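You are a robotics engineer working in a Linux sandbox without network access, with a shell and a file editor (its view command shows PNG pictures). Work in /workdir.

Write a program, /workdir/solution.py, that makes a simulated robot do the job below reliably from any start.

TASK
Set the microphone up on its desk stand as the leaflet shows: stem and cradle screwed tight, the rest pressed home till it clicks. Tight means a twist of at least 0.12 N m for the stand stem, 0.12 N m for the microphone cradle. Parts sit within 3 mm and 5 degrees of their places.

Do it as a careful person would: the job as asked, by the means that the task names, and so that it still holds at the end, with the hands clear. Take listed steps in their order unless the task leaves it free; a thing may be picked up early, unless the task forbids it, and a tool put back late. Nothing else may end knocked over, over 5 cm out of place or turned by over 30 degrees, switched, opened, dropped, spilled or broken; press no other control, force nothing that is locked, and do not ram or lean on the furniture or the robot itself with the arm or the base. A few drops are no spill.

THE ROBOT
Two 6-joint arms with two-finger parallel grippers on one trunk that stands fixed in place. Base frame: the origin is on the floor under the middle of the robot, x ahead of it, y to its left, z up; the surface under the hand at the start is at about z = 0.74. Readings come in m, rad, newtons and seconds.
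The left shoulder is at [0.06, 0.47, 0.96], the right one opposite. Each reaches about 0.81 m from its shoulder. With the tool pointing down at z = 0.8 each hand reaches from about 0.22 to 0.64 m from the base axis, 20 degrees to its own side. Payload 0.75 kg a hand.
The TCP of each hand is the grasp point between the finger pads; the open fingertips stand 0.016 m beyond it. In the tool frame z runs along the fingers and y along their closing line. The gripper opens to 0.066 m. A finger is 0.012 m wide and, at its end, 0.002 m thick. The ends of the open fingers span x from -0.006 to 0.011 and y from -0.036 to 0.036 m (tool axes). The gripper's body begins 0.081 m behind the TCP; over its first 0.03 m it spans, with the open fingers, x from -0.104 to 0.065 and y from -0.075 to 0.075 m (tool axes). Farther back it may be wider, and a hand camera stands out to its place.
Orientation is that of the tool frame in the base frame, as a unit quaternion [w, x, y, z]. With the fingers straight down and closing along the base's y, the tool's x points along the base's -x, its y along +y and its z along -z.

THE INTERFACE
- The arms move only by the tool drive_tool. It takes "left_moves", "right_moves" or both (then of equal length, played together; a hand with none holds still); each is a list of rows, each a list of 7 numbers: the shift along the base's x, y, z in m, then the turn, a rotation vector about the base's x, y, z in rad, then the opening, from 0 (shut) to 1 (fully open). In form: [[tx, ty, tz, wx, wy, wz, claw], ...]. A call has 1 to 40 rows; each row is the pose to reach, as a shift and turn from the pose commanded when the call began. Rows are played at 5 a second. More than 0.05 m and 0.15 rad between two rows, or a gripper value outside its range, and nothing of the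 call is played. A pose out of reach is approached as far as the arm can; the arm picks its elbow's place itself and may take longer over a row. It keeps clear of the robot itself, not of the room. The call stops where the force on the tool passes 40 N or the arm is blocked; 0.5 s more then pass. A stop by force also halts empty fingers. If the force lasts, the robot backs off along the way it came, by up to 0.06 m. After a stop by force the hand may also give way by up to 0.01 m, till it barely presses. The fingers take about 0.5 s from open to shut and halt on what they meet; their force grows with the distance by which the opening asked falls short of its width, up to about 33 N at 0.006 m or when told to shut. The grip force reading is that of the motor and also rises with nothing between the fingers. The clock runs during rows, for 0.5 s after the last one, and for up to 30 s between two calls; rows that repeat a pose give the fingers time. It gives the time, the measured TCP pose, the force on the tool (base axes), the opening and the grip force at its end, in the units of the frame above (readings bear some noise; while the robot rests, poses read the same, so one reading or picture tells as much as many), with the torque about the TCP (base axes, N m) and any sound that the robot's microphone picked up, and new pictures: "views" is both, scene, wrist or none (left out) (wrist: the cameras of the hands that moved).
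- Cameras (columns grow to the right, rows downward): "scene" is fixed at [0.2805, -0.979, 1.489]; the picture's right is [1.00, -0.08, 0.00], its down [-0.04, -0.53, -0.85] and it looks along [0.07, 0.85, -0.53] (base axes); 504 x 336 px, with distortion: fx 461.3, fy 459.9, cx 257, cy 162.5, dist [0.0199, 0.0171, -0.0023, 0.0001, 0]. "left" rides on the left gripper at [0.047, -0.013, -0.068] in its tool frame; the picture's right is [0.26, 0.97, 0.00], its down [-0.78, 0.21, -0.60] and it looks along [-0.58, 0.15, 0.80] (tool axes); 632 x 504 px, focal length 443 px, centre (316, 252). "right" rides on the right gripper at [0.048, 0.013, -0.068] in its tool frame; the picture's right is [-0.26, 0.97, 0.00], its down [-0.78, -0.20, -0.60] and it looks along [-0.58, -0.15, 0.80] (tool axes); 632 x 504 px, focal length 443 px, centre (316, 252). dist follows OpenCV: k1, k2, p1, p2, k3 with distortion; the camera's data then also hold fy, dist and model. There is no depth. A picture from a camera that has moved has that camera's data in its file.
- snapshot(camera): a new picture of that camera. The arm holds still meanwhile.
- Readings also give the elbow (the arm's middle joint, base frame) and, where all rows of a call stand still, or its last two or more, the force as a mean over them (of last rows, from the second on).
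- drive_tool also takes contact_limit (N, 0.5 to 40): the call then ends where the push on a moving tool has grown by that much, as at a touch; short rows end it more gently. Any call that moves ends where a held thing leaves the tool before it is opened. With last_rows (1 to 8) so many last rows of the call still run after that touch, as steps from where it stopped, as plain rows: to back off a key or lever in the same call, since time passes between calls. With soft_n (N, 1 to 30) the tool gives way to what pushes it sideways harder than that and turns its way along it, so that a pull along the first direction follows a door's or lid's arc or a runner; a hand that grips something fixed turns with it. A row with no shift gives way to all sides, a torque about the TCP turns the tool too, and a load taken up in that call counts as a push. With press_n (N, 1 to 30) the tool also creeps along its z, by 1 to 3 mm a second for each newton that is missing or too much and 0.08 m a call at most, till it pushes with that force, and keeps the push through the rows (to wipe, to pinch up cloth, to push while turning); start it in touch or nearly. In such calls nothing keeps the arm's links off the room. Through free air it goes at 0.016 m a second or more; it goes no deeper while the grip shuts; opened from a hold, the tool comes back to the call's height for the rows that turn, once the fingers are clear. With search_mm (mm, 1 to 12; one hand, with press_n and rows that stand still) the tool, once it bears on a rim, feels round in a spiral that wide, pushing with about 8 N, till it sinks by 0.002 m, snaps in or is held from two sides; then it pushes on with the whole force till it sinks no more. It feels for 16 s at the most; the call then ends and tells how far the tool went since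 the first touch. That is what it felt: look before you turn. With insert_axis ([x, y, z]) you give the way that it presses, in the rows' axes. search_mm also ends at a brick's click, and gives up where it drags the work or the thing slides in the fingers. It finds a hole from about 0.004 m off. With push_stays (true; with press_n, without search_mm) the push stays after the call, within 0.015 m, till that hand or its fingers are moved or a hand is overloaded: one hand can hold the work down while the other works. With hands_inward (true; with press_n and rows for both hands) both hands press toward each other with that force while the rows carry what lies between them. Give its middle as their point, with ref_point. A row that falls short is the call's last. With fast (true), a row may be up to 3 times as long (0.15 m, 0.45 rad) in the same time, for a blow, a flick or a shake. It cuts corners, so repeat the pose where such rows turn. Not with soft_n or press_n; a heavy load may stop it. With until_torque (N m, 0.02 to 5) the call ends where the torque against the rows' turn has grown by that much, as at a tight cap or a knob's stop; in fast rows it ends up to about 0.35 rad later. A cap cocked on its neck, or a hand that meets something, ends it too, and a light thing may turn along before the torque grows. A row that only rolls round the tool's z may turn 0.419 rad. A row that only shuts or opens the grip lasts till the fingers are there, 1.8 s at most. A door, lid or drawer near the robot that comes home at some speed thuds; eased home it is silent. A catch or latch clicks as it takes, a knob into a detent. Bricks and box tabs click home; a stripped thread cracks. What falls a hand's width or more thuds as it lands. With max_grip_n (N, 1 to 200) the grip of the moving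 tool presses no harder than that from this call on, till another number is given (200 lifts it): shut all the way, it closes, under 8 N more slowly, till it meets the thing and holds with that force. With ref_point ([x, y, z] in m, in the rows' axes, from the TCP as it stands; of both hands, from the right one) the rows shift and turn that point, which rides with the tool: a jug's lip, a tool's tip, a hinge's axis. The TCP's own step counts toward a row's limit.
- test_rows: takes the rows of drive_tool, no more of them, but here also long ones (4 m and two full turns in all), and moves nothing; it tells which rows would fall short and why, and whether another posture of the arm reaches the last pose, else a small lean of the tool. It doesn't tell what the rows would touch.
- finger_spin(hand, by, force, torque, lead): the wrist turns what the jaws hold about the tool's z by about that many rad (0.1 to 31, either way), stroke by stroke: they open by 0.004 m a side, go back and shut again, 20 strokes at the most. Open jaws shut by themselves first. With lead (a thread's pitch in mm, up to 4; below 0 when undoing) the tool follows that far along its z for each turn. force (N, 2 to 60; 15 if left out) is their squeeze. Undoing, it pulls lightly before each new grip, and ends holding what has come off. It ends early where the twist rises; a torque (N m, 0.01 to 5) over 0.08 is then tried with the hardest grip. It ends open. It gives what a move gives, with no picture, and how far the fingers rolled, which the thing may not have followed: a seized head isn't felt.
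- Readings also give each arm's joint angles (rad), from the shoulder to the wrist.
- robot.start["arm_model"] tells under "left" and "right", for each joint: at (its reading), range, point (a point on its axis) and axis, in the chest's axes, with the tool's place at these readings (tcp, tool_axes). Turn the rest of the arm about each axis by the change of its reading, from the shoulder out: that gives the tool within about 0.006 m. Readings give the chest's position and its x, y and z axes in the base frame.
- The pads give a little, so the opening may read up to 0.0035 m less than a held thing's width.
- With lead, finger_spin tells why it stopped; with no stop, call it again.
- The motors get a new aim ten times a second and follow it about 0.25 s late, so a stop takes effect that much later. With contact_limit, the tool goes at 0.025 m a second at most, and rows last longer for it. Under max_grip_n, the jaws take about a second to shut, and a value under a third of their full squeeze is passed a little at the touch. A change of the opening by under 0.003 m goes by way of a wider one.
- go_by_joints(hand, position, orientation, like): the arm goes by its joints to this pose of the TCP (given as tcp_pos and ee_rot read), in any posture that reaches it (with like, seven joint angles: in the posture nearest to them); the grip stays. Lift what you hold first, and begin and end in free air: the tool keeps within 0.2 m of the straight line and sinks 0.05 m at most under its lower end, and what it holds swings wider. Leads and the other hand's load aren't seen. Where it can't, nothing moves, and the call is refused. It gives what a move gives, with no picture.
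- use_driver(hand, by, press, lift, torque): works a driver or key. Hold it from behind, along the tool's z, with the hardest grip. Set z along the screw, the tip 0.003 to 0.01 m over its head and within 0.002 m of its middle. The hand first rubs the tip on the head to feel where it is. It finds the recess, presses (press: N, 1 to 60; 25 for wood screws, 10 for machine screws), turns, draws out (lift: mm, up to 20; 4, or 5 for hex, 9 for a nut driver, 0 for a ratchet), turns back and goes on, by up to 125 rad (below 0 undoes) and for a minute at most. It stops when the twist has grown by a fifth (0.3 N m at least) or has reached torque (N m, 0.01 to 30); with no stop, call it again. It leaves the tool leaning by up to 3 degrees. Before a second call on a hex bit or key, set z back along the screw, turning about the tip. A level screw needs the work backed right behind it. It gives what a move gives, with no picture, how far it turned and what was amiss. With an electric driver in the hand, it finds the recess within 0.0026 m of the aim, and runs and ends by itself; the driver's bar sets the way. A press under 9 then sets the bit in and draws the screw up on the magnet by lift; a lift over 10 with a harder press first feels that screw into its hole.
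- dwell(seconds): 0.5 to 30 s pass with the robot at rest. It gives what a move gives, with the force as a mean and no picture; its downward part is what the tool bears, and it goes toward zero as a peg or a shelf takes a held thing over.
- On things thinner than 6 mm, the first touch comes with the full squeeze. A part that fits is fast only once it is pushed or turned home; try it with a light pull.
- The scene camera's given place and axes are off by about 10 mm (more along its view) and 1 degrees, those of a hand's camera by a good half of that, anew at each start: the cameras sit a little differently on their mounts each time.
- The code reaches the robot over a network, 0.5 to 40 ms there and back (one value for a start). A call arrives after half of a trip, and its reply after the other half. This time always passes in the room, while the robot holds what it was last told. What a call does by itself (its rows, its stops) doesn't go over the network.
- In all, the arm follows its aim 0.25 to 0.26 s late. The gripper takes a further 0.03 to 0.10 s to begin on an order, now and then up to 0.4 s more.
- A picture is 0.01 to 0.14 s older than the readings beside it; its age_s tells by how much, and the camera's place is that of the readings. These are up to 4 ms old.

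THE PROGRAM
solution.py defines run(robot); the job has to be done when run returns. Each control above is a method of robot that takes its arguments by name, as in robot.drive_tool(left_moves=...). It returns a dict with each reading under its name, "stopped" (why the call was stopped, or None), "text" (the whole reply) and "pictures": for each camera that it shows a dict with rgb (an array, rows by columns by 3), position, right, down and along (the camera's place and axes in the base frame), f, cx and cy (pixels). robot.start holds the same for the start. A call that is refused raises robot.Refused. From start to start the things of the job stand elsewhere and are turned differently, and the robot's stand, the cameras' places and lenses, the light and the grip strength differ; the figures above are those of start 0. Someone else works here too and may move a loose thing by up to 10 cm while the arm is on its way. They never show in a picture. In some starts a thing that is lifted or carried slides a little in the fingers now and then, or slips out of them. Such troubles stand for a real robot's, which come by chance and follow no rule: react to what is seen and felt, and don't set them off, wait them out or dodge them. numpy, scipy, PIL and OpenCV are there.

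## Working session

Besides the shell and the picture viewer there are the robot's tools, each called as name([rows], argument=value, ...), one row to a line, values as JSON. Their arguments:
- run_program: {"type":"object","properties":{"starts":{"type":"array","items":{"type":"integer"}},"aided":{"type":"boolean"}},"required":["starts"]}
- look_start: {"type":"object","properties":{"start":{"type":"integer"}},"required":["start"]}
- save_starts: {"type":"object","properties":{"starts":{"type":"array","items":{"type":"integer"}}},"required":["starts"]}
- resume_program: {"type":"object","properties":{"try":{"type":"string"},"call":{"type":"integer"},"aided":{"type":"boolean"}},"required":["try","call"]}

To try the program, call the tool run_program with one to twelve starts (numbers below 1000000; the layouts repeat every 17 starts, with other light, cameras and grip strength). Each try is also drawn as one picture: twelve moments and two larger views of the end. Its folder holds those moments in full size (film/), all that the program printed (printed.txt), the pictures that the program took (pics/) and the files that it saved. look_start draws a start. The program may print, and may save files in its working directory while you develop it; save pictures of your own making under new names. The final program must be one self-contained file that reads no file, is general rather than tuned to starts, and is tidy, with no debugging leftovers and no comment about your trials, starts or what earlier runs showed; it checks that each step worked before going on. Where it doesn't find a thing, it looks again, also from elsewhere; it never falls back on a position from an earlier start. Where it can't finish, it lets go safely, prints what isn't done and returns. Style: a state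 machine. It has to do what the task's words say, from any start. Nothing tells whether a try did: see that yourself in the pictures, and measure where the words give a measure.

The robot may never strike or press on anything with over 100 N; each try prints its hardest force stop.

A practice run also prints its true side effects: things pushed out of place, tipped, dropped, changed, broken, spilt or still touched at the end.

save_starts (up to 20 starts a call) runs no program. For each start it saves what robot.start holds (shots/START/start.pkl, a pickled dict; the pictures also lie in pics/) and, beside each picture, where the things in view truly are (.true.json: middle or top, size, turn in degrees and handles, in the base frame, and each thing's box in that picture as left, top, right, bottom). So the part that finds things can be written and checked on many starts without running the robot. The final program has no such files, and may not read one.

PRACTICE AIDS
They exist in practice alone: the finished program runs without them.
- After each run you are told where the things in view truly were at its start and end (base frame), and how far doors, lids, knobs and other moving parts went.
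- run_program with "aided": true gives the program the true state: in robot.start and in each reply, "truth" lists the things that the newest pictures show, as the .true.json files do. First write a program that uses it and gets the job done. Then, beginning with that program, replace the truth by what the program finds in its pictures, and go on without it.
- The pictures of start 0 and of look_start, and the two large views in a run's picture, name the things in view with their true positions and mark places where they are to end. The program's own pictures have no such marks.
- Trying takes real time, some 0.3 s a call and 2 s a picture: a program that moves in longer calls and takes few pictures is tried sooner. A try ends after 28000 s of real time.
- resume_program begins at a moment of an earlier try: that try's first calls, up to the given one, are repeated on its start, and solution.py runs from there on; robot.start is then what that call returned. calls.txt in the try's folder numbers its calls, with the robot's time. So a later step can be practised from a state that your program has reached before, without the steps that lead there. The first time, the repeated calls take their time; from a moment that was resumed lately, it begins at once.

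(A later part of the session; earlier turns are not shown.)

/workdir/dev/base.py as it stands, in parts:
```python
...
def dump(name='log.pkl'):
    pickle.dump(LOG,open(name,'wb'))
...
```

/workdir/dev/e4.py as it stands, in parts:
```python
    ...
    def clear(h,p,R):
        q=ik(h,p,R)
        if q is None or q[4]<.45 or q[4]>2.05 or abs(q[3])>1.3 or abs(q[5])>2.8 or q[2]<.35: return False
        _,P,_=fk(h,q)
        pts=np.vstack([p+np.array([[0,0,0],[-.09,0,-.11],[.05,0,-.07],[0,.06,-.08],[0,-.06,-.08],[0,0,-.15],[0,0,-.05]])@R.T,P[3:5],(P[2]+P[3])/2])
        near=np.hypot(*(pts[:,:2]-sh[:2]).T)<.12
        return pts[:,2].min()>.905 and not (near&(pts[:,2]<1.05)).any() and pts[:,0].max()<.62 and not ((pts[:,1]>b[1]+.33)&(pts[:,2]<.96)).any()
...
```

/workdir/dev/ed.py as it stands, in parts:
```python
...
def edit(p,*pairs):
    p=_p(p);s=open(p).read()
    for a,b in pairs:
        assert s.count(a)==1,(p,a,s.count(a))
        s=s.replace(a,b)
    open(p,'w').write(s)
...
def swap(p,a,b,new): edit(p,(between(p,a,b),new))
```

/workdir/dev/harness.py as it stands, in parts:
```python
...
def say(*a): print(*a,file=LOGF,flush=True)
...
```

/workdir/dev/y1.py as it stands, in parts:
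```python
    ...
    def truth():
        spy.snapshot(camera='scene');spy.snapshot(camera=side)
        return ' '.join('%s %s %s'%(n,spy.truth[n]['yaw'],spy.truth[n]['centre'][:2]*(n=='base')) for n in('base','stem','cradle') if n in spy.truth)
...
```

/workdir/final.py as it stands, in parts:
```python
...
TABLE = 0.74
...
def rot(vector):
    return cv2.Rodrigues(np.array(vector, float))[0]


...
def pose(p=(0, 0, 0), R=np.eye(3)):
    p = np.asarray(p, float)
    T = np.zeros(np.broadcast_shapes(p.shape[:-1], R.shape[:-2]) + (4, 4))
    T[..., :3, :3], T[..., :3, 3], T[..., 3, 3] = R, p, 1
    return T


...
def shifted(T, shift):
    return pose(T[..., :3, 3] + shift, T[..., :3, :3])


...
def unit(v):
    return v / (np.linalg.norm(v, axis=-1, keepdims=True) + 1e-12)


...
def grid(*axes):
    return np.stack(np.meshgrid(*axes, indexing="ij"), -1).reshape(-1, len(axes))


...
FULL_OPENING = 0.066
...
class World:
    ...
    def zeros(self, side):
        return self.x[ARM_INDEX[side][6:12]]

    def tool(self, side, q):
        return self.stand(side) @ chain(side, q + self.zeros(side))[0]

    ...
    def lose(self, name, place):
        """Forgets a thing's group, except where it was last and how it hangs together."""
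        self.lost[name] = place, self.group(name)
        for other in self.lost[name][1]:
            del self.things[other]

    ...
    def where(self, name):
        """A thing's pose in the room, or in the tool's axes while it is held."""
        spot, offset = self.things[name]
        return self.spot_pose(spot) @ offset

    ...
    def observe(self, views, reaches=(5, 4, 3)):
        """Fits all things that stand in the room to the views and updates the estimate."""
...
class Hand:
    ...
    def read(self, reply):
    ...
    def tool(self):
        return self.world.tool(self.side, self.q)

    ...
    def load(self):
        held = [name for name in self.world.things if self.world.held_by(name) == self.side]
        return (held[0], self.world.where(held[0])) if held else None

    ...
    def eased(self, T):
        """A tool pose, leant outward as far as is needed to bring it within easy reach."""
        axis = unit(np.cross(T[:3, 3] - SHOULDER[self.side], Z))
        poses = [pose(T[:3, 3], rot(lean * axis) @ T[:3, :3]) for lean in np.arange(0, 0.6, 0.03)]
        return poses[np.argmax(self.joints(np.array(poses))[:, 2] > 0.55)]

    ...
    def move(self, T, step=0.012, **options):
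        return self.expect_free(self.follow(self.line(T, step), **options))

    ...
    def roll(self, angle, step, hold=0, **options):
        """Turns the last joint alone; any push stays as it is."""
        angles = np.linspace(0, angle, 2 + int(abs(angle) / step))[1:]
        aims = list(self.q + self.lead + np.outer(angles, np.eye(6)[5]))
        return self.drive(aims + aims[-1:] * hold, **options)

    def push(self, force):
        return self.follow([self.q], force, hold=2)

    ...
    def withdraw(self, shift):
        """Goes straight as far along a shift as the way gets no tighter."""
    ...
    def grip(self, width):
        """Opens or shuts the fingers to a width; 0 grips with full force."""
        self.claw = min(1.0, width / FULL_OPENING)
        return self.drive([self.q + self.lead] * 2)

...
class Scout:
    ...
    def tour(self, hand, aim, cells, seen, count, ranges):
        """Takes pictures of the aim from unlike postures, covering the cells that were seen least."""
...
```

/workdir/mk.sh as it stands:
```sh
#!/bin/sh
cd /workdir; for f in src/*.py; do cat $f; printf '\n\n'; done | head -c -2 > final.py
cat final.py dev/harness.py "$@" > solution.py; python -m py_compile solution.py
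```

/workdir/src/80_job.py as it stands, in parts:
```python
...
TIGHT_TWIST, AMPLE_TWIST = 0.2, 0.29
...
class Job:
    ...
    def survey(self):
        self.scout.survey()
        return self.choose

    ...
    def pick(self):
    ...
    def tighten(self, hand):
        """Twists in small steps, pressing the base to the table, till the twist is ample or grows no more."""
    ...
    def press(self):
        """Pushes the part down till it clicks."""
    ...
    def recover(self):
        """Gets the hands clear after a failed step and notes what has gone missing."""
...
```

```bash
cd /workdir && cat src/72_scout* src/74_plan*
```

```text
# ---------------------------------------------------------------- finding the things

WORK_MIDDLE = np.array([0.46, 0.0, TABLE])
WORK_SPAN = (0.24, 0.32)


def turned(step, end=2 * np.pi):
    return pose(R=spin(2, np.arange(0, end, step)))


class Scout:
    """Chooses where to look from, and finds the things."""

    def __init__(self, world, room, hands):
        self.world, self.room, self.hands = world, room, hands
        self.random = np.random.default_rng(2)

    def park(self, hand):
        side = np.sign(SHOULDER[hand.side][1])
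        goal = hand.joints(pose((0.27, 0.47 * side, TABLE + 0.37), pointing(0, 0.1)), np.zeros(6))
        if np.abs(goal - hand.q).max() > 0.1:
            hand.travel(goal)

    def use(self, hand):
        """Gets the other hand out of the way."""
        for other in self.hands.values():
            if other is not hand:
                self.park(other)
        return hand

    def overviews(self, hand, aim, ranges, count=4000):
        """Clear postures from which the camera looks down at about the aim."""
        toward = aim - SHOULDER[hand.side]
        heading = np.arctan2(toward[1], toward[0]) + self.random.uniform(-1.3, 1.3, count)
        along = pointing(heading, self.random.uniform(0.15, 0.85, count))[..., 2]
        R = pointing(heading, np.arccos(-along[:, 2]), self.random.uniform(-1.1, 1.1, count))
        R = R @ spin(2, yaw_of(self.world.mount(hand.side)))
        distance = self.random.uniform(*ranges, (count, 1))
        eyes = aim + self.random.normal(size=(count, 3)) * [0.2, 0.2, 0] * distance - along * distance
        Q = hand.joints(pose(eyes, R) @ inverse(self.world.mount(hand.side)), np.zeros(6))[eyes[:, 0] > 0.2]
        Q = Q[within_range(Q) & (Q[:, 4] > 0.35) & (np.abs(Q[:, 3]) < 1.3) & (Q[:, 2] > 0.55)][:600]
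        return Q[self.room.clearance(hand.side, Q, hand.width, hand.load, extra=self.room.unsure()) > 0.025]

    def tour(self, hand, aim, cells, seen, count, ranges):
        """Takes pictures of the aim from unlike postures, covering the cells that were seen least."""
        Q = self.overviews(hand, aim, ranges)
        if not len(Q):
            return []
        tools = self.world.tool(hand.side, Q)
        covered = hand.sees(tools, cells)
        centred = hand.sees(tools, aim + grid([-0.05, 0.05], [-0.05, 0.05], [0.01])).mean(1)
        views, weight = [], [2, 2, 1.5, 1.5, 1.5, 0.7]
        for _ in range(count):
            earlier = np.array([view.q for view in self.world.views[-20:] if view.side == hand.side] + [hand.q])
            unlike = np.linalg.norm((Q[:, None] - earlier) * weight, axis=2)
            gain = covered @ 0.5 ** seen / (0.5 ** seen).sum()
            best = np.argmax(2 * gain + 0.5 * np.minimum(unlike.min(1), 1.6) - 0.12 * unlike[:, -1] + 2 * centred)
            hand.travel(Q[best])
            views.append(hand.view())
            seen += covered[best]
        return views

    def survey(self):
        """Looks the table over with both hands, corrects the arms' readings and finds the things."""
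        world = self.world
        aim, views = WORK_MIDDLE, []
        offsets = grid(*(np.linspace(-s, s, 9) for s in WORK_SPAN), [0.03])
        seen = np.zeros(len(offsets))
        for hand in self.hands.values():
            self.use(hand).grip(FULL_OPENING)
            own = []
            for count in (2, 5):
                own += self.tour(hand, aim, aim * [0, 1, 0] + WORK_MIDDLE + offsets, seen, count, (0.34, 0.52))
                discs = [(world.camera(view) @ disc.T)[:3, 3] for view in views + own if (disc := world.spot_disc(view))]
                aim = np.r_[np.median(discs, 0)[:2], TABLE] if discs else aim
            if not world.fit_mount(own):
                raise Trouble(f"the {hand.side} camera does not show its fingers")
            views += own
        agreed = world.anchor(views)
        if min(sum(view.side == side for view in agreed) for side in self.hands) < 4:
            raise Missing("base")
        place = world.where("base")[:3, 3]
        del world.things["base"]
        world.put("base", world.search(SHAPES["base"], views, turned(0.1), place, (0, 0), 1)[0], spread=FRESH)
        world.observe(views)
        middle = WORK_MIDDLE + place * Y
        for name in ("shield", "cradle", "grille", "body", "stem"):
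            world.lost[name] = middle, {name: pose()}
            self.locate(name, views, WORK_SPAN)
        world.observe(views, (3,))
        self.room.map_clutter(views)

    def locate(self, name, views, span):
        """Searches the views for a missing thing, and notes its place if its edges bear that out."""
        world = self.world
        middle, group = world.lost[name]
        known = dict(world.things)
        rough = SHAPES[{"shield": "rod", "base": "disc"}.get(name, name)]
        T, _ = world.search(rough, views, [pose()], middle, span, 0.004)
        if rough is not SHAPES[name]:
            T, _ = world.search(SHAPES[name], views, turned(0.05), T[:3, 3], (0.002, 0.002), 0.002)
        world.put(name, T, spread=FRESH)
        for other, offset in ({"holder": pose()} if name == "shield" else group).items():
            world.fix(other, name, offset)
        world.observe(views, (4,))
        if (world.shows(views, name) or 0) > CLEARLY_SEEN:
            del world.lost[name]
        else:
            world.things = known
            world.observe(views, (4,))
        return name not in world.lost

    def find(self, name):
        """Looks for a missing thing: near its last place first, then from elsewhere and farther afield."""
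        middle = self.world.lost[name][0] * [1, 1, 0] + TABLE * Z
        hands = sorted(self.hands.values(), key=lambda hand: (bool(hand.load), np.linalg.norm(SHOULDER[hand.side] - middle)))
        views = []
        for attempt, span in enumerate((0.125, 0.2, 0.35)):
            cells = middle + grid(*[np.linspace(-span, span, 7)] * 2, [0.03])
            own = self.tour(self.use(hands[attempt % 2]), middle, cells, np.zeros(len(cells)), 3 + attempt, (0.3, 0.46))
            self.world.observe(own)
            views += own
            if views and self.locate(name, views, (span, span)):
                return
        raise Trouble(f"the {name} cannot be found")

    def inspect(self, name):
        """Looks at a part on the stand from two sides, and whether the things about are still in their places."""
        world, T = self.world, self.world.where(name)
        hand = min(self.hands.values(), key=lambda hand: np.linalg.norm(hand.tool[:3, 3] - T[:3, 3]))
        hand.grip(FULL_OPENING)
        points = np.vstack([T[:3, 3] + grid([0], [0], [0, 0.05]), apply(world.where("base"), grid([-0.04, 0.06], [-0.04, 0.04], [0.01]))])
        views = self.tour(hand, points[:3].mean(0), points, np.zeros(len(points)), 2, (0.24, 0.34))
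        if not views:
            raise Trouble(f"the {name} cannot be looked at")
        self.fit(views[0], "base", name)
        world.observe(views, (4, 3))
        if (world.shows(views, name) or 0) < SEEN:
            raise Missing(name)
        for other in set(world.things) - {"holder", name, *world.group("base")}:
            if (world.shows(views, other) or 1) < SEEN / 2:
                world.lose(other, world.where(other)[:3, 3])

    def peek(self, hand, T, name, points):
        """Looks at points of a thing from the clear pose nearest to a tool pose that has them in view."""
        shift = self.random.normal(size=(3000, 3)) * self.random.uniform(0, 0.06, (3000, 1))
        pitch, yaw = self.random.uniform(-0.1, 0.7, 3000), self.random.normal(size=3000) * 0.15
        tools = pose(T[:3, 3] + shift, spin(2, yaw) @ T[:3, :3] @ spin(1, pitch))
        Q = hand.joints(tools, hand.joints(T, np.zeros(6)))
        score = hand.sees(tools, points).mean(1) - 3 * np.linalg.norm(shift, axis=1) - 0.4 * np.hypot(pitch, yaw)
        best = np.argsort(np.where(within_range(Q) & (Q[:, 2] > 0.5), -score, 9))[:400]
        clear = self.room.clearance(hand.side, Q[best], hand.width, hand.load) > 0.015
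        if not clear.any():
            raise Trouble(f"the {name} cannot be looked at")
        hand.travel(Q[best[clear][0]])
        self.glance(hand, name)

    def glance(self, hand, *names):
        """Takes a close picture and fits a thing to it, and the others named if they are in view."""
        self.fit(hand.view(), *names)

    def fit(self, view, *names):
        for name in names:
            if (name == names[0] or self.world.in_view(view, name)) and not self.world.refit(view, name):
                raise Missing(name)
# ---------------------------------------------------------------- choosing a hand and a grasp

@dataclass(frozen=True)
class Part:
    """A part's place in the base's axes, and how it is gripped.

    Lowered on to its partner, it can meet the rim at entry over its seat, and is past the rim at inside.
    """
    partner: str
    seat: np.ndarray
    entry: float
    inside: float
    grip: float
    width: float
    tilts: tuple
    turning_grip: tuple = None


PARTS = {
    "stem": Part("base", pose(Z * 0.021), 0.0089, 0.0058, 0.04, 0.0178, (0, 0.3, 0.6, 0.9, 1.2), (0.011, 0.0283)),
    "cradle": Part("stem", pose(Z * 0.0908), 0.0102, 0.0067, 0.029, 0.0448, (0, 0.3, 0.6, 0.9), (0.028, 0.0448)),
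    "body": Part("cradle", pose(Z * 0.112), 0.026, 0.02, 0.062, 0.0298, (0.6, 0.3, 0.9, 1.2)),
    "grille": Part("body", pose(Z * 0.197), 0.034, 0.024, 0.024, 0.036, (0.6, 0.9, 0.3)),
    "shield": Part("base", pose((0.0601, 0, 0.013)), 0.014, 0.009, 0.078, 0.0065, (1.25, 1.4)),
}
SOCKET, SOCKET_WIDTH = np.array([0.0601, 0, 0.028]), 0.0214
PAD = np.array([2.5, 0, 6]) * MM
BACK_OFF, LIFT, HOVER = 0.06, 0.04, 0.016
HEADINGS = np.arange(72) * np.pi / 36
UPPER_GRIP, GAP, LONGEST_STROKE = 0.128, 0.018, 2.9


def grasps(point, headings, tilt):
    """Tool poses, in a thing's axes, that have a point of it between the pads."""
    return pose(point, pointing(headings, tilt)) @ pose(-PAD)


def opening_for(width):
    return min(FULL_OPENING, width + 0.03)


def backed(tools, distance=BACK_OFF):
    return tools @ pose(-distance * Z)


def standing_off(tools, distance=BACK_OFF):
    """Poses short of a grasp from which the camera has the thing well in view."""
    return tools @ pose((0.018, 0, -distance))


def ease(Q):
    """How easy postures are, up to 1: under 0 at a joint's end, at full stretch or with a straight wrist."""
    margin = np.minimum(Q - JOINT_LOW, JOINT_HIGH - Q).min(-1)
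    worst = np.min([margin / 0.25 - 0.2, (Q[..., 2] - 0.48) / 0.35, (np.abs(Q[..., 4]) - 0.15) / 0.35], 0)
    return np.nan_to_num(np.minimum(worst, 1), nan=-1)


class Planner:
    """Rates the ways to take hold of things and to bring them to their places."""

    def __init__(self, world, room, hands):
        self.world, self.room, self.hands = world, room, hands

    def rate(self, hand, tools, passed, width, touching, load=None, extra=Solids()):
        """How good each tool pose is to work at (not at all up to 0), given the poses passed on the way."""
        Q = hand.joints(tools, np.zeros(6))
        score = ease(Q)
        for T in (tools, *passed):
            good = score > 0
            P = hand.joints(T[good], Q[good])
            free = self.room.clearance(hand.side, P, width, load, touching, extra)
            score[good] = np.min([score[good], (free - 0.002) / 0.016, ease(P) + 0.4], 0)
        return np.where(score > 0, score + 0.2 * np.nan_to_num(np.cos(Q[:, 3] / 2) * np.cos(Q[:, 5] / 2)), -9)

    def rate_picks(self, hand, name, holds):
        tools = self.world.where(name) @ holds
        passed = standing_off(tools), backed(tools, BACK_OFF / 2), shifted(tools, LIFT * Z)
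        return self.rate(hand, tools, passed, opening_for(PARTS[name].width), (name,))

    def rate_places(self, hand, name, hold, turns):
        """Rates seating a part that is held in one way, turned about its axis by each of the turns."""
        part = PARTS[name]
        tools = self.world.where("base") @ part.seat @ pose(R=spin(2, turns)) @ hold
        passed = [shifted(tools, Z * (part.entry + HOVER)), backed(tools), backed(tools, BACK_OFF / 2)]
        score = self.rate(hand, tools, passed, opening_for(part.width), (name,))
        above = shifted(tools, Z * (part.entry + HOVER))
        carried = self.rate(hand, above, [], part.width, (part.partner, "base"), (name, inverse(hold)))
        return np.minimum(score, carried + 0.3)

    def seat_turns(self, name):
        return np.array([0, np.pi]) if name == "shield" else HEADINGS

    def picks(self, hand, name, height):
        """All grasps of a part at one height, in its axes, and how good they are for taking it up."""
        holds = np.vstack([grasps(Z * height, HEADINGS, tilt) for tilt in PARTS[name].tilts])
        return holds, self.rate_picks(hand, name, holds)

    def seatable(self, hand, name):
        """How good each of the usual grasps of a part is for seating it."""
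        part, scores = PARTS[name], []
        for tilt in part.tilts:
            score = self.rate_places(hand, name, grasps(Z * part.grip, 0.0, tilt), HEADINGS)
            scores += list(np.maximum(score, np.roll(score, 36))) if name == "shield" else [score.max()] * 72
        return np.array(scores)

    def pick(self, name):
        """The best hand and grasp to take a part up with; if possible one with which it can also be seated."""
        part, options = PARTS[name], []
        rank = np.repeat(np.arange(len(part.tilts)), len(HEADINGS))
        for hand in self.hands.values():
            holds, picks = self.picks(hand, name, part.grip)
            places = self.seatable(hand, name)
            worst = np.minimum(picks, places)
            score = worst + 0.2 * (picks + places) - 0.12 * rank
            options += [(score[i], hand, holds[i]) for i in np.flatnonzero(worst > 0)]
            if name == "shield":
                holds, picks = self.picks(hand, name, UPPER_GRIP)
                options += [(0.7 * picks[i], hand, holds[i]) for i in np.flatnonzero(picks > 0)]
        if not options:
            raise Trouble(f"no hand can take up the {name}")
        return max(options, key=lambda option: option[0])[1:]

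    def place(self, hand, name):
        """The best turn about its axis with which to seat a held part, or None."""
        hold, turns = inverse(self.world.where(name)), self.seat_turns(name)
        if hold[2, 3] > PARTS[name].grip + 0.035 and name == "shield":
            return None
        score = self.rate_places(hand, name, hold, turns)
        return pose(R=spin(2, turns[score.argmax()])) if score.max() > 0 else None

    def hand_over(self, giver, taker, name):
        """A posture in which the giver holds a part out, and the grasp with which the other hand takes it."""
        world, held = self.world, self.world.where(name)
        holds = np.vstack([grasps(Z * PARTS[name].grip, HEADINGS, tilt) for tilt in PARTS[name].tilts])
        places = self.seatable(taker, name)
        holds, places = holds[places > 0], places[places > 0]
        cells = grid([0.34, 0.4, 0.46], np.arange(-0.15, 0.16, 0.05), [0.86, 0.94, 1.02], HEADINGS[::3])
        poses = pose(cells[:, :3], spin(2, cells[:, 3]))
        tools = poses @ inverse(held)
        giving = np.minimum(self.rate(giver, tools, [backed(tools)], 0.04, (), (name, held)), 1)
        reaching = ease(taker.joints(poses[:, None] @ holds, np.zeros(6)))
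        apart = -((poses[:, None] @ holds)[..., :3, 2] * tools[:, None, :3, 2]).sum(-1)
        promise = np.minimum(giving[:, None], np.minimum(reaching, places)) + 0.5 * np.minimum(apart, 0.7)
        options = []
        for i in np.argsort(-promise.max(1))[:25]:
            q = giver.joints(tools[i], np.zeros(6))
            if giving[i] > 0:
                extra = self.room.arm_solids(giver.side, q, 0.04) + SHAPES[name].solids.placed(poses[i])
                clear = self.rate(taker, standing_off(poses[i] @ holds), [], 0.04, (), extra=extra)
                taking = self.rate(taker, poses[i] @ holds, [], 0.04, (), extra=self.room.arm_solids(giver.side, q, 0.04))
                score = np.min([clear, taking, places], 0) + 0.1 * places
                options.append((min(score.max(), giving[i] + 0.1), q, holds[score.argmax()]))
        best = max(options, key=lambda option: option[0], default=[0])
        if best[0] <= 0:
            raise Trouble(f"the {name} cannot be handed over")
        return best[1:]

    def upright_posture(self, hand, name, T):
        height = PARTS[name].turning_grip[0] + PAD[2]
        return hand.joints(pose(T[..., :3, 3] + Z * height, pointing(0, 0)), np.zeros(6)) * [1, 1, 1, 1, 1, 0]

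    def stroke(self, name):
        """The hand that can turn a part on the stand furthest with its tool upright, and the range of its roll."""
        for margin, least in ((0.015, 18), (0.008, 12), (0.003, 6)):
            for hand in self.hands.values():
                Q = np.tile(self.upright_posture(hand, name, self.world.where(name)), (55, 1))
                Q[:, 5] = np.linspace(-2.7, 2.7, 55)
                if ease(Q[27]) > 0:
                    free = self.room.clearance(hand.side, Q, PARTS[name].turning_grip[1] + GAP, None, (name, "base", "stem"))
                    labels, _ = ndimage.label(free > margin)
                    rolls = Q[labels == np.bincount(labels, labels > 0).argmax(), 5]
                    if labels.any() and len(rolls) >= least:
                        spare = max(0, rolls[-1] - rolls[0] - LONGEST_STROKE) / 2
                        return hand, rolls[0] + spare, rolls[-1] - spare
        return None

    def upright_ease(self, T):
        """How easily the better hand gets upright over the cradle's seat, for poses of the base."""
        return np.max([ease(self.upright_posture(hand, "cradle", shifted(T @ PARTS["cradle"].seat, 0.007 * Z)))
                       for hand in self.hands.values()], 0)

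    def base_shift(self):
        """The least shift of the base over free table that brings it within easy reach of an upright hand."""
        T, others = self.world.where("base"), self.world.solids(self.world.group("base"))
        shifts = grid(np.arange(-0.15, 0.1501, 0.005), np.arange(-0.15, 0.1501, 0.005), [0])
        length = np.linalg.norm(shifts, axis=1)
        free = np.min([others.distance(apply(T, np.array([[x, 0, 0.01]])) + part * shifts) - radius
                       for x, radius in ((0, 0.055), (0.06, 0.016)) for part in (0.25, 0.5, 0.75, 1)], 0)
        easy = self.upright_ease(shifted(T, shifts))
        score = np.minimum(easy, 0.6) + 15 * np.minimum(free, 0.02) - 4 * length - 40 * np.maximum(length - 0.04, 0)
        score[(easy < 0.15) | (free < 0.004)] = -np.inf
        if not np.isfinite(score.max()):
            raise Trouble("the base cannot be brought within reach")
        return shifts[score.argmax()]

    def drag(self, shift):
        """The best hand and grasp on the base's socket for shifting the base."""
        holds = np.vstack([grasps(SOCKET, HEADINGS[::18], tilt) for tilt in (0.1, 0.35, 0.6, 0.85)])
        tools = self.world.where("base") @ holds
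        passed = standing_off(tools), shifted(tools, shift), shifted(backed(tools), shift)
        scores = {hand: self.rate(hand, tools, passed, SOCKET_WIDTH + GAP, ("base",)) for hand in self.hands.values()}
        hand = max(scores, key=lambda hand: scores[hand].max())
        if scores[hand].max() <= 0:
            raise Trouble("no hand can take hold of the base")
        return hand, holds[scores[hand].argmax()]
```

```bash
cd /workdir && cat src/80_job*; cat dev/harness.py
```

```text
# ---------------------------------------------------------------- the job

LOOSE, ENTERED, FAST, CHECKED = "not put on", "put on but not fast", "fast but not checked", "done"
TIGHT_TWIST, AMPLE_TWIST = 0.2, 0.29
MOST_TROUBLES = 10


class Job:
    """The state machine. Each state is a method that returns the next state; the last returns None."""

    def __init__(self, robot):
        self.robot, self.world = robot, World()
        self.room = Room(self.world)
        self.hands = {side: Hand(robot, side, self.world, self.room) for side in ("right", "left")}
        for side, hand in self.hands.items():
            self.world.add(View(side, robot.start["pictures"][side], hand.q, hand.width))
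        self.scout = Scout(self.world, self.room, self.hands)
        self.planner = Planner(self.world, self.room, self.hands)
        self.stage = dict.fromkeys(PARTS, LOOSE)
        self.name = self.hand = self.turn = self.riding = None
        self.troubles = dict.fromkeys([None, *PARTS], 0)

    def run(self):
        state = self.survey
        while state:
            try:
                state = state()
            except (Trouble, self.robot.Refused) as trouble:
                self.troubles[self.name] += 1
                state, self.trouble = self.recover, trouble

    # ---- helpers

    @property
    def part(self):
        return PARTS[self.name]

    def seat(self):
        return self.world.where("base") @ self.part.seat

    def off_seat(self):
        """The part's pose in the axes of its seat."""
        T, side = self.world.where(self.name), self.world.held_by(self.name)
        return inverse(self.seat()) @ (self.hands[side].tool @ T if side else T)

    def aim(self, height):
        """The tool pose that has the held part at a height over its seat."""
        return self.seat() @ pose(height * Z) @ self.turn @ inverse(self.world.where(self.name))

    def reach_for(self, hand, name, hold, opening, distance=BACK_OFF):
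        """Brings the open fingers round a thing, looking at it from close by first."""
        hand.grip(opening)
        hand.travel(hand.joints(hand.eased(standing_off(self.world.where(name) @ hold, distance)), np.zeros(6)))
        self.scout.glance(hand, name)
        hand.move(hand.eased(backed(self.world.where(name) @ hold, distance / 2)))
        hand.settle(self.world.where(name) @ hold, PAD, within=2 * MM)

    def close_on(self, hand, name, hold, width):
        """Looks once more, centres the fingers and grips."""
        self.scout.glance(hand, name)
        hand.settle(self.world.where(name) @ hold, PAD)
        hand.grip(0)
        if not width - 0.0045 < hand.width < width + 0.002:
            raise Trouble(f"the fingers did not close on the {name}")

    def take_over(self, hand):
        """Notes that the part now goes with the hand."""
        self.hand = hand
        self.world.put(self.name, inverse(hand.tool) @ self.world.where(self.name), IN_HAND, hand.side)

    def lower(self, height, most):
        """Lowers the held part to a height over its seat. Where it stays, the push grows up to a force."""
        hand, force = self.hand, 0.2
        for _ in range(25):
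            before = self.off_seat()[2, 3]
            if before < height or force > most or hand.clicked:
                break
            hand.expect_free(hand.follow([hand.joints(self.aim(before - 0.004))], force, hold=2))
            force = force + 2 if self.off_seat()[2, 3] > before - MM else max(0.2, force - 2)

    def let_go(self):
        hand = self.hand
        hand.push(0.5)
        self.world.put(self.name, self.seat() @ pose(self.off_seat()[2, 3] * Z) @ self.turn, ON_STAND)
        hand.grip(opening_for(self.part.width))
        hand.back_off(BACK_OFF)

    # ---- states

    def survey(self):
        self.scout.survey()
        return self.choose

    def choose(self):
        """Picks the next step from what is done and what is in hand."""
        self.name = next((name for name, stage in self.stage.items() if stage != CHECKED), None)
        if self.world.lost:
            return self.find
        if not self.name:
            return self.finish
        if self.world.held_by(self.name):
            return self.enter
        stage = self.stage[self.name]
        if stage == FAST:
            return self.check
        if self.part.turning_grip and self.planner.upright_ease(self.world.where("base")) < 0.2 * (stage == LOOSE):
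            return self.draw_base_near
        return self.screw if stage == ENTERED and self.part.turning_grip else self.pick

    def find(self):
        for name in list(self.world.lost):
            self.scout.find(name)
        if self.riding is not None:
            self.world.put(self.name, self.seat() @ self.riding, ON_STAND)
            self.riding = None
        return self.choose

    def draw_base_near(self):
        """Slides the base a little, so that an upright hand reaches over it."""
        shift = self.planner.base_shift()
        hand, hold = self.planner.drag(shift)
        self.reach_for(self.scout.use(hand), "base", hold, SOCKET_WIDTH + GAP)
        self.close_on(hand, "base", hold, SOCKET_WIDTH)
        start = hand.tool
        hand.settle(shifted(start, shift), step=0.004, within=1.5 * MM)
        self.world.renew("base", hand.tool @ inverse(start) @ self.world.where("base"))
        hand.grip(SOCKET_WIDTH + GAP)
        hand.back_off(BACK_OFF)
        self.scout.glance(hand, "base")
        return self.choose

    def pick(self):
        hand, hold = self.planner.pick(self.name)
        self.reach_for(self.scout.use(hand), self.name, hold, opening_for(self.part.width))
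        self.close_on(hand, self.name, hold, self.part.width)
        self.take_over(hand)
        if self.stage[self.name] == ENTERED:
            self.turn = pose(R=spin(2, yaw_of(self.off_seat())))
            return self.press
        hand.move(shifted(hand.tool, LIFT * Z), step=0.006)
        self.scout.glance(hand, self.name)
        return self.enter

    def hand_over(self):
        giver = self.hand
        taker = next(hand for hand in self.hands.values() if hand is not giver)
        posture, hold = self.planner.hand_over(giver, taker, self.name)
        giver.travel(posture)
        self.scout.glance(giver, self.name)
        held = self.world.things[self.name]
        self.world.put(self.name, giver.tool @ self.world.where(self.name), IN_HAND, spread=2)
        try:
            self.reach_for(taker, self.name, hold, opening_for(self.part.width))
            self.close_on(taker, self.name, hold, self.part.width)
        except Trouble as trouble:
            self.world.things[self.name] = held
            raise Trouble(f"the {self.name} was not handed over: {trouble}")
        giver.grip(opening_for(self.part.width))
        self.take_over(taker)
        giver.back_off(BACK_OFF)
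        self.scout.glance(taker, self.name)
        return self.enter

    def enter(self):
        """Lines the held part up over its partner and lowers it past the rim."""
        hand, part, glance = self.hand, self.part, self.scout.glance
        self.turn = self.planner.place(hand, self.name)
        if self.turn is None:
            return self.hand_over
        mouth = apply(self.seat(), grid([-0.012, 0.012], [-0.012, 0.012], part.entry + np.array([-0.02, -0.01, 0])))
        self.scout.peek(self.scout.use(hand), self.aim(part.entry + HOVER), "base", mouth)
        hand.travel(hand.joints(self.aim(part.entry + HOVER)))
        hand.clicked = False
        glance(hand, self.name, "base")
        for attempt in range(4):
            for _ in range(3):
                hand.settle(self.aim(part.entry + 4 * MM), self.world.where(self.name)[:3, 3], 0.8 * MM, 0.004)
                glance(hand, self.name, "base")
                if np.linalg.norm(self.off_seat()[:2, 3]) < 1.2 * MM:
                    break
            self.lower(part.inside - 2 * MM, 3)
            if attempt:
                hand.feel_in()
            glance(hand, self.name, "base")
            if self.off_seat()[2, 3] < (part.entry + part.inside) / 2 - 0.3 * MM:
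                self.stage[self.name] = ENTERED
                return self.start_thread if part.turning_grip else self.press
            hand.move(shifted(hand.tool, 0.005 * Z))
        raise Trouble(f"the {self.name} does not go on")

    def start_thread(self):
        """Gives the part its first bit of a turn, so that it stays on when let go."""
        hand, height = self.hand, self.off_seat()[2, 3]
        turns = self.turn @ pose(R=spin(2, -0.07 * np.arange(9)))
        tools = self.seat() @ pose(height * Z) @ turns @ inverse(self.world.where(self.name))
        passed = backed(tools), backed(tools, BACK_OFF / 2)
        good = self.planner.rate(hand, tools, passed, opening_for(self.part.width), (self.name,)) > 0.15
        count = max(1, np.argmin(np.r_[good, False]))
        hand.follow(hand.joints(tools[:count]), 4)
        self.turn = turns[count - 1]
        self.let_go()
        return self.choose

    def screw(self):
        """Turns the part down stroke by stroke with an upright hand, till it is tight."""
        stroke = self.planner.stroke(self.name)
        if not stroke:
            return self.draw_base_near
        hand, first, last = stroke
        height, width = self.part.turning_grip
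        opening = min(width + GAP, FULL_OPENING)

        def hold():
            T = self.world.where(self.name)
            q = self.planner.upright_posture(hand, self.name, T) + [0, 0, 0, 0, 0, first]
            return inverse(T) @ self.world.tool(hand.side, q) @ pose(-1.5 * MM * X)

        self.reach_for(self.scout.use(hand), self.name, hold(), opening, 0.08)
        for _ in range(int(45 / (last - first))):
            self.scout.glance(hand, self.name, "base")
            hand.settle(self.world.where(self.name) @ hold(), PAD)
            hand.grip(0)
            if abs(hand.width - width) > 0.0045:
                raise Trouble(f"the fingers did not close on the {self.name}")
            hand.push(6)
            tight = hand.roll(last - first, 0.1, until_torque=0.1)["stopped"] and self.tighten(hand)
            hand.push(0.5)
            hand.grip(opening)
            if tight:
                self.stage[self.name] = FAST
                hand.back_off(0.08)
                return self.check
            hand.roll(first - hand.q[5], 0.3)
        raise Trouble(f"the {self.name} does not come tight")

    def tighten(self, hand):
        """Twists in small steps, pressing the base to the table, till the twist is ample or grows no more."""
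        hand.push(10)
        twists = []
        while len(twists) < 16 and hand.q[5] < JOINT_HIGH[5] - 0.05:
            hand.roll(0.04, 0.1, hold=3)
            twists.append(hand.twist)
            if sum(twists[-2:]) > 2 * AMPLE_TWIST or len(twists) > 6 and np.mean(twists[-2:]) < np.mean(twists[-6:-3]):
                break
        return len(twists) > 1 and np.sort(twists)[-2:].mean() > TIGHT_TWIST

    def press(self):
        """Pushes the part down till it clicks."""
        self.lower(-0.02, 20)
        self.hand.push(6)
        self.let_go()
        if not self.hand.clicked and self.troubles[self.name] < 2:
            raise Trouble(f"the {self.name} did not click")
        self.stage[self.name] = FAST
        return self.check

    def check(self):
        """Looks whether the part sits in its place."""
        self.scout.inspect(self.name)
        T = self.off_seat()
        if np.linalg.norm(T[:3, 3]) > 2.5 * MM or lean_of(T) > 0.07:
            self.stage[self.name] = ENTERED
            raise Trouble(f"the {self.name} is not in its place")
        self.world.fix(self.name, "base", self.part.seat)
        self.stage[self.name] = CHECKED
        return self.choose

    def recover(self):
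        """Gets the hands clear after a failed step and notes what has gone missing."""
        world, name, trouble = self.world, self.name, self.trouble
        print("Trouble:", trouble)
        if self.troubles[name] > MOST_TROUBLES:
            return self.give_up
        if self.room.clutter is None:
            return self.survey
        for hand in self.hands.values():
            if hand.load and hand.grip(0) and hand.width < self.part.width / 3:
                world.lose(name, (hand.tool @ hand.load[1])[:3, 3])
                self.stage[name] = LOOSE
            if hand.load and self.stage[name] == ENTERED:
                self.let_go()
            elif hand.load:
                hand.withdraw(0.03 * Z)
            else:
                hand.grip(max(hand.claw * FULL_OPENING, hand.width + GAP * (hand.claw == 0)))
                hand.withdraw(-0.09 * hand.tool[:3, 2])
        missing = getattr(trouble, "name", None)
        if missing in world.things and not world.held_by(missing):
            rides = name in world.things and world.things[name][0].rest == ON_STAND
            if rides and missing in (name, "base"):
                self.riding, missing = self.off_seat(), "base"
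                del world.things[name]
            world.lose(missing, world.where(missing)[:3, 3])
        return self.choose

    def give_up(self):
        print("Not done:", "; ".join(f"the {name} is {stage}" for name, stage in self.stage.items() if stage != CHECKED))

    def finish(self):
        for hand in self.hands.values():
            self.scout.park(hand)
        print("The microphone is set up.")


def run(robot):
    Job(robot).run()


import pickle, time, os, traceback
np.set_printoptions(precision=4, suppress=True, linewidth=170)
VERBOSE=0;LOGF=open('log.txt','w')
NAMES={'stand stem':'stem','microphone body':'body','mesh grille':'grille','microphone cradle':'cradle','stand base':'base','shield holder':'holder','pop shield':'shield'}
def say(*a): print(*a,file=LOGF,flush=True)
class Spy:
    def __init__(s,robot): s.r=robot;s.start=robot.start;s.Refused=robot.Refused;s.n=0;s.log=[];s.truth={};s.clock=0
    def __getattr__(s,name):
        f=getattr(s.r,name)
        def call(**k):
            r=f(**k);s.n+=1;s.clock=r.get('clock',s.clock)
            for t in r.get('truth') or []: s.truth[NAMES.get(t['name'],t['name'])]=t
            s.log.append((name,k,{a:b for a,b in r.items() if a!='pictures'}))
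            if r.get('stopped') or r.get('heard'): say('  !',s.n,r.get('stopped'),r.get('heard'))
            return r
        return call
def overlay(w,v,names):
    im=(255*(v.rgb[...,::-1]/255.)**.7).astype(np.uint8).copy()
    for n in names:
        T=w.before_camera(v,n)
        for u in v.project(apply(T,w.edges(v,n,T)[0])):
            if (abs(u)<2000).all(): cv2.circle(im,tuple((u+.5).astype(int).tolist()),1,(0,255,0),-1)
    return np.ascontiguousarray(im[::-1,::-1])
def instrument(job,spy):
    w=job.world;os.makedirs('ov',exist_ok=True)
    def state(n):
        f=getattr(job,n)
        def g(*a):
            say('==',spy.n,'t%.0f'%spy.clock,n,job.name,job.hand and job.hand.side,*a);return f(*a)
        setattr(job,n,g)
    for n in 'survey find draw_base_near pick hand_over enter start_thread screw press check recover finish put_down give_up'.split():
        if hasattr(job,n): state(n)
    loc=job.scout.locate;sh=w.shows
    def shows(v,n):
        r=sh(v,n);say('  shows',n,len(v),r and round(r,2),w.where(n)[:3,3].round(3));return r
    w.shows=shows
    fit=job.scout.fit
    def fit2(view,*names):
        old={n:w.where(n) for n in names};k=w.views.index(view)
        try: fit(view,*names)
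        finally:
            out=[]
            for n in names:
                seen=view.sightings.get(w.things[n][0]);d=untwist(inverse(old[n])@w.where(n))
                out.append('%s %s'%(n,seen and 'q%.2f/%d d%s%s'%(seen.quality,seen.count,(d[:3]*1e3).round(1),np.degrees(d[3:]).round(1)+0)))
                t=spy.truth.get(n)
            if job.name in names and 'base' in names:
                T=job.off_seat();out.append('off%s l%.1f'%((T[:3,3]*1e3).round(1),np.degrees(lean_of(T))))
                t=spy.truth.get(job.name)
                if t: out.append('T%s %s'%(t['centre'],t.get('tilt')))
            say('  v%d c%d'%(k,spy.n),view.side[0],*out)
            cv2.imwrite('ov/%03d.jpg'%k,overlay(w,view,names))
    job.scout.fit=fit2
    for h in job.hands.values():
        def wrap_(h,n,show):
            f=getattr(h,n)
            def g(*a,**k):
                r=f(*a,**k);s=show(h,a,k)
                if s: say('    ',n,s)
                return r
            setattr(h,n,g)
        wrap_(h,'move',lambda h,a,k:VERBOSE and 'err %s dq %s lead %s'%(((h.tool[:3,3]-a[0][:3,3])*1e3).round(1),((h.q-h.joints(a[0]))*1e3).round(1),((h.lead-h.slack(h.q)[0])*1e3).round(1)))
        wrap_(h,'grip',lambda h,a,k:a[0]==0 and 'w%.4f'%h.width)
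        wrap_(h,'roll',lambda h,a,k:a[0]>0 and '%.2f q6 %.2f tw %.3f Fz %.1f'%(a[0],h.q[5],h.twist,h.force[2]))
        wrap_(h,'follow',lambda h,a,k:len(a)>1 and job.name in w.things and a[1] not in(.5,6,10) and 'F%g Fz %.1f off%s'%(a[1],h.force[2],(job.off_seat()[:3,3]*1e3).round(1)))
def run(robot):
    spy=Spy(robot);t=time.process_time();job=Job(spy);instrument(job,spy);w=job.world
    try: MAIN(job,spy)
    except Exception: print(traceback.format_exc()[-900:])
    print(spy.n,'calls, cpu %.0f'%(time.process_time()-t),[s for s in job.stage.values()])
    V=[dict(side=v.side,q=v.q,width=v.width,on_tool=v.on_tool,rgb=np.asarray(v.rgb).astype(np.uint8),focal=v.focal) for v in w.views]
    pickle.dump(dict(views=V,log=spy.log,x=w.x[:36],things={n:w.where(n) for n in w.things},clutter=job.room.clutter,mounts=w.mounts),open('state.pkl','wb'))
def MAIN(job,spy): job.run()
```

```bash
cd /workdir && cat dev/fake.py dev/lib.py dev/mock.py dev/ed.py; cat dev/y1.py; ls dev runs | head -120
```

```text
# kinematic dry run of the state machine: fake.py layouts [seed] ; seed>0 moves things
exec(open('/workdir/dev/lib.py').read())
exec(open('/workdir/src/80_job.py').read())
V0,D0=thaw('/workdir/runs/036_start11')
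import traceback
class FR:
    class Refused(Exception): pass
    start=pickle.load(open('/workdir/shots/0/start.pkl','rb'))
def dry(layout,seed=0,hook=None,verbose=False):
    job=Job(FR());w=job.world;room=job.room;P=shot_truth(layout);rng=np.random.default_rng(seed*100+layout);notes=[];stat=dict(rows=0,minfree=1,where='')
    for n in('base','holder','stem','cradle','body','grille'): w.put(n,P[n])
    w.fix('shield','holder',pose())
    if seed:
        for n in rng.choice(['base','holder','stem','cradle','body','grille'],2,replace=False):
            for _ in range(100):
                a=rng.uniform(0,7);T=shifted(w.where(n),rng.uniform(.04,.1)*np.array([np.cos(a),np.sin(a),0]))
                if w.solids(w.group(n)).distance(T[None,:3,3]+.01*Z)[0]>(.09 if n=='base' else .05) and .26<T[0,3]<(.52 if n=='base' else .64): w.renew(n,T);notes.append('moved %s %s'%(n,T[:2,3].round(2)));break
    c=CLUTTER_CORNER+CLUTTER_STEP*grid(*map(np.arange,CLUTTER_CELLS));taken=((c[:,0]>.72)&(c[:,2]<TABLE+.18)).reshape(CLUTTER_CELLS)
    room.clutter=(ndimage.distance_transform_edt(~taken)-ndimage.distance_transform_edt(taken))*CLUTTER_STEP
    turned_={'a':0}
    def patch(h):
        def follow(Q,push=0,hold=0,**k):
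            Q=np.array(Q);assert np.isfinite(Q).all()
            if not within_range(Q).all(): notes.append('RANGE %s %s %s'%(stat['state'],job.name,Q[~within_range(Q)][0].round(2)))
            t=[job.name,'base','table']+([job.part.partner,'holder'] if job.name else [])
            free=room.clearance(h.side,Q[within_range(Q)],h.width,h.load,t,room.other_arm(h.side) if stat['state']!='hand_over' else Solids())
            if len(free) and free.min()<stat['minfree']: stat['minfree']=free.min();stat['where']='%s %s %s'%(stat['state'],job.name,[f.name for f in traceback.extract_stack()[-4:-1]])
            h.q=Q[-1];stat['rows']+=len(Q)+hold+2.5
            if h.load and stat['state']=='press' and job.off_seat()[2,3]<.001:
                h.clicked=True;h.q=h.joints(job.aim(0))
            return dict(stopped=None)
        def grip(x):
            h.claw=min(1,x/FULL_OPENING);stat['rows']+=5
            h.width=x or (SOCKET_WIDTH if stat['state']=='draw_base_near' else job.part.turning_grip[1] if stat['state']=='screw' else job.part.width)-.001
            return dict(stopped=None)
        def roll(a,step,hold=0,**k):
            h.q=h.q+np.eye(6)[5]*a;stat['rows']+=abs(a)/step+hold+2.5;h.twist=.3
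            if k:
                turned_['a']+=a
                if turned_['a']>24:
                    turned_['a']=0;h.q=h.q-np.eye(6)[5]*a/2;w.put(job.name,job.seat(),ON_STAND);return dict(stopped='torque')
            return dict(stopped=None)
        h.follow,h.grip,h.roll,h.view,h.feel_in=follow,grip,roll,lambda:w.views[0],lambda:None
    for h in job.hands.values(): patch(h)
    job.scout.fit=lambda *a:None;w.observe=lambda *a:None;w.shows=lambda *a:1;job.scout.survey=lambda:None
    for n in 'survey find draw_base_near pick hand_over enter start_thread screw press check recover finish put_down give_up'.split():
        if hasattr(job,n):
            def g(n=n,f=getattr(job,n)):
                stat['state']=n
                if verbose: print(n,job.name,job.hand and job.hand.side)
                if n in('draw_base_near','hand_over','put_down','give_up'): notes.append(n+' '+str(job.name))
                if n=='recover': notes.append('TROUBLE %s: %s'%(job.name,job.trouble))
                if hook: hook(job,n,rng,notes)
                return f()
            setattr(job,n,g)
    import io,contextlib;t=time.time()
    with contextlib.redirect_stdout(sys.stdout if verbose else io.StringIO()): job.run()
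    print(layout,seed,'OK' if set(job.stage.values())=={CHECKED} else 'FAIL','%.0fs cpu %.0fs'%(stat['rows']/5,time.time()-t),'free %.0f at %s'%(stat['minfree']*1e3,stat['where']),'; '.join(dict.fromkeys(notes)),flush=True)
    return job
if __name__=='__main__':
    for seed in eval(sys.argv[2]) if len(sys.argv)>2 else [0]:
        for L in eval(sys.argv[1]): dry(L,seed,verbose=len(sys.argv)>3)
import glob,pickle,time,sys,json
exec(''.join(open(f).read()+'\n' for f in sorted(glob.glob('/workdir/src/[0-7]*.py'))))
np.set_printoptions(precision=4, suppress=True, linewidth=170)
NAMES={'stand stem':'stem','microphone body':'body','mesh grille':'grille','microphone cradle':'cradle','stand base':'base','shield holder':'holder','pop shield':'shield'}
def fused(side,r):
    q=np.delete(r[side+'_joint angles'],2)*JOINT_SIGN[side];T=chain(side,q)[0];W=np.array([3.]*3+[1.]*3)
    e=np.r_[r[side+'_tcp_pos']-T[:3,3],unrot(from_quaternion(r[side+'_ee_rot'])@T[:3,:3].T)];J=jacobian(side,q)*W[:,None]
    return q+np.linalg.solve(J.T@J+np.eye(6),J.T@(W*e))
def load(run):
    V=[]
    for r in pickle.load(open(run+'/log.pkl','rb')):
        for c,p in (r.get('pictures') or {}).items():
            if c=='scene': continue
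            st=r.get('_last',r);v=View(c,p,fused(c,st),st[c+'_gripper_width']);v.truth=r.get('truth');V.append(v)
    return V
def true_poses(things):
    P={}
    for t in things:
        n=NAMES.get(t['name'])
        if not n: continue
        R=rot([0,0,np.radians(t['yaw'])]);p=np.array([*t['centre'][:2],0.74])
        if n=='base': p-=R@[0.008,0,0]
        P[n]=pose(p,R)
    return P
def shot_truth(s):
    P={}
    for f in glob.glob('/workdir/shots/%d/pics/*.true.json'%(s%17)):
        j=json.load(open(f));P.update(true_poses(j if isinstance(j,list) else j['things']))
    return P
def draw(w,v,names=None,sc=1,up=True):
    im=cv2.resize((255*(v.rgb[...,::-1]/255.)**.7).astype(np.uint8),None,fx=sc,fy=sc,interpolation=cv2.INTER_CUBIC);m=w.mount(v.side)
    for n in names or w.things:
        if w.held_by(n) not in(None,v.side): continue
        T=w.before_camera(v,n);eye=inverse(T)[:3,3];p,t,k=SHAPES[n].outline(eye);h=SHAPES[n].solids.hides(eye,p)|fingers_hide(v.width,m[:3,3],apply(m@T,p))
        for u in v.project(apply(T,p[~h])):
            if (abs(u)<2000).all(): cv2.circle(im,tuple(((u+.5)*sc).astype(int).tolist()),0 if sc<2 else 1,(0,255,0),-1)
    return np.ascontiguousarray(im[::-1,::-1]) if up else im
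def tile(ims,cols,out,sc=1):
    ims=ims+[0*ims[0]]*(-len(ims)%cols)
    cv2.imwrite(out,cv2.resize(np.vstack([np.hstack(ims[i:i+cols]) for i in range(0,len(ims),cols)]),None,fx=sc,fy=sc,interpolation=cv2.INTER_AREA))
def thaw(run):
    d=pickle.load(open(run+'/state.pkl','rb'));V=[]
    for r in d['views']:
        v=View.__new__(View);v.__dict__.update(r);v.size=np.array([632,504]);v.centre=np.array([315.5,251.5]);v.sightings,v.block,v.maps={},None,{};v.open_pixels=np.ones((504,632),bool);V.append(v)
    return V,d
exec(open('/workdir/dev/lib.py').read())
exec(open('/workdir/src/80_job.py').read())
def mock(run,call):
    V,d=thaw(run);w=World();w.x=d['x'].copy();w.mounts=d['mounts'];w.views=V[:1];room=Room(w);room.clutter=d['clutter']
    st={}
    for n,k,r in d['log'][:call]: st.update(r)
    class R: start=st
    hands={s:Hand(R,s,w,room) for s in('right','left')}
    return w,room,hands,Scout(w,room,hands),Planner(w,room,hands),d
def _p(p): return p if p[0]=='/' else '/workdir/'+(p if '/' in p else 'src/'+p)
def edit(p,*pairs):
    p=_p(p);s=open(p).read()
    for a,b in pairs:
        assert s.count(a)==1,(p,a,s.count(a))
        s=s.replace(a,b)
    open(p,'w').write(s)
def between(p,a,b):
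    s=open(_p(p)).read();i=s.index(a);return s[i:s.index(b,i) if b else None]
def swap(p,a,b,new): edit(p,(between(p,a,b),new))
def run(robot):
    spy=Spy(robot);w=World();room=Room(w)
    side=SIDE;h=Hand(spy,side,w,room);h.claw=0;h.lead=np.zeros(6);h.push(10)
    def truth():
        spy.snapshot(camera='scene');spy.snapshot(camera=side)
        return ' '.join('%s %s %s'%(n,spy.truth[n]['yaw'],spy.truth[n]['centre'][:2]*(n=='base')) for n in('base','stem','cradle') if n in spy.truth)
    print(h.q[5].round(2),truth())
    for sign,count in ((1,8),(-1,9)):
        for i in range(count):
            tw=[]
            for j in range(3): r=h.roll(sign*.04,.1,hold=3);tw.append(round(float(h.twist),2))
            print(h.q[5].round(2),tw,'Fz',h.force[2],truth(),r.get('heard'))
SIDE='left'
dev:
base.py
c1.py
c2.py
cal11.pkl
cal13.pkl
cal7.pkl
cal8.pkl
calG.pkl
calX.pkl
cals.py
casesa.pkl
casesb.pkl
crop.py
e1.py
e2.py
e3.py
e4.py
ed.py
f1.py
f2.py
fake.py
fit0.pkl
fit1.pkl
fmean.pkl
g1.py
g2.py
g3.py
g4.py
g5.py
gp.pkl
h1.py
h2.py
h3.py
h4.py
h5.py
h6.py
harness.py
kin.py
lib.py
look_log.py
mock.py
mot.py
o1.txt
o2.txt
p1.py
p2.py
p3.py
p4.py
p5.py
p6.py
p7.py
p8.py
p9.py
phys.py
r1.py
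r2.py
r3.py
r4.py
s1.py
show.py
t1.py
t2.py
t3.py
t4.py
t5.py
t6.py
t7.py
t8.py
t9.py
u1.py
u2.py
v1.py
v2.py
v3.py
vis.py
w1.py
x1.py
x2.py
x3.py
x4.py
y1.py

runs:
002_start13
003_start13
004_start4
005_start5
006_start11
006_start13
006_start7
006_start8
007_start11
008_start11
008_start13
008_start7
009_start11
009_start13
010_start11
011_start11
012_start11
013_start11
014_start11
015_start11
016_start11
017_start11
018_start11
019_start11
020_start11
021_start11
022_start11
023_start11
024_start11
025_start11
026_start0
026_start6
027_start0
027_start1
027_start2
027_start3
```

```bash
cd /workdir && cat > /tmp/e1.py <<'EOF'
exec(open('/workdir/dev/ed.py').read())
edit('74_plan.py',("(0.011, 0.0283)","(0.014, 0.0283)"))
edit('80_job.py',("TIGHT_TWIST, AMPLE_TWIST = 0.2, 0.29","STIFF_TWIST, TIGHT_TWIST, AMPLE_TWIST = 0.09, 0.19, 0.33"),
("""            hand.push(6)
            tight = hand.roll(last - first, 0.1, until_torque=0.1)["stopped"] and self.tighten(hand)
""","""            if not self.stiff:
                hand.push(6)
                self.stiff = bool(hand.roll(last - first, 0.1, until_torque=0.1)["stopped"])
            tight = self.stiff and self.tighten(hand, last + 0.1)
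"""),
("self.name = self.hand = self.turn = self.riding = None\n","self.name = self.hand = self.turn = self.riding = None\n        self.stiff = False\n"),
("""        self.turn = turns[count - 1]
""","""        self.turn, self.stiff = turns[count - 1], False
"""))
swap('80_job.py',"    def tighten(self","    def press(self",'''    def tighten(self, hand, last):
        """Twists on in small steps up to the last roll, pressing the base to the table. Returns whether it is tight."""
        hand.push(10)
        twists = [0, 0]
        while hand.q[5] < last:
            hand.roll(0.05, 0.1, hold=3)
            twists.append(hand.twist)
            if np.mean(twists[-2:]) > AMPLE_TWIST or sum(twist > TIGHT_TWIST for twist in twists) >= 8:
                return True
            if len(twists) > 7 and np.mean(twists[-4:]) < STIFF_TWIST:
                self.stiff = False
                break
        return False

''')
EOF
python /tmp/e1.py
cat > dev/z1.py <<'EOF'
def MAIN(job,spy):
    w=job.world;job.survey();rng=np.random.default_rng(int(abs(w.where('base')[0,3])*1e5));info=[]
    for name in ('stem','cradle','body','grille','shield'):
        job.name=name
        try:
            job.pick();hand=job.hand
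            T=hand.tool;h=rng.choice([0,0,.05,.12])
            goal=shifted(T,[0,0,h]);ax=unit(rng.normal(size=3)*[1,1,0])*rng.uniform(0.1,.35)
            try: hand.move(hand.eased(pose(goal[:3,3],rot(ax)@goal[:3,:3])))
            except Trouble as t: say('trouble',t)
            place=(hand.tool@hand.load[1])[:3,3]
            hand.grip(FULL_OPENING);w.lose(name,place);spy.dwell(seconds=2)
            hand.withdraw(-0.09*hand.tool[:3,2])
            middle=place*[1,1,0]+TABLE*Z;cells=middle+grid(*[np.linspace(-.125,.125,7)]*2,[.03])
            k=len(w.views);own=job.scout.tour(hand,middle,cells,np.zeros(len(cells)),3,(.3,.46));w.observe(own)
            spy.snapshot(camera='scene');t=spy.truth[name]
            print(name,'h',h,'from',place.round(3),{a:t.get(a) for a in('centre','yaw','tilt','size')})
            info.append(dict(name=name,place=place,views=list(range(k,len(w.views))),truth=dict(t),x=w.x[:36].copy(),things={n:w.where(n) for n in w.things}))
            w.lost[name]=(np.array(t['centre']),w.lost[name][1]);w.lost.pop(name)
        except Trouble as t: print(name,'trouble',t);job.trouble=t;job.recover();w.lost.clear()
    pickle.dump(info,open('drops.pkl','wb'))
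EOF
./mk.sh dev/z1.py
```

```text
(no output)
```

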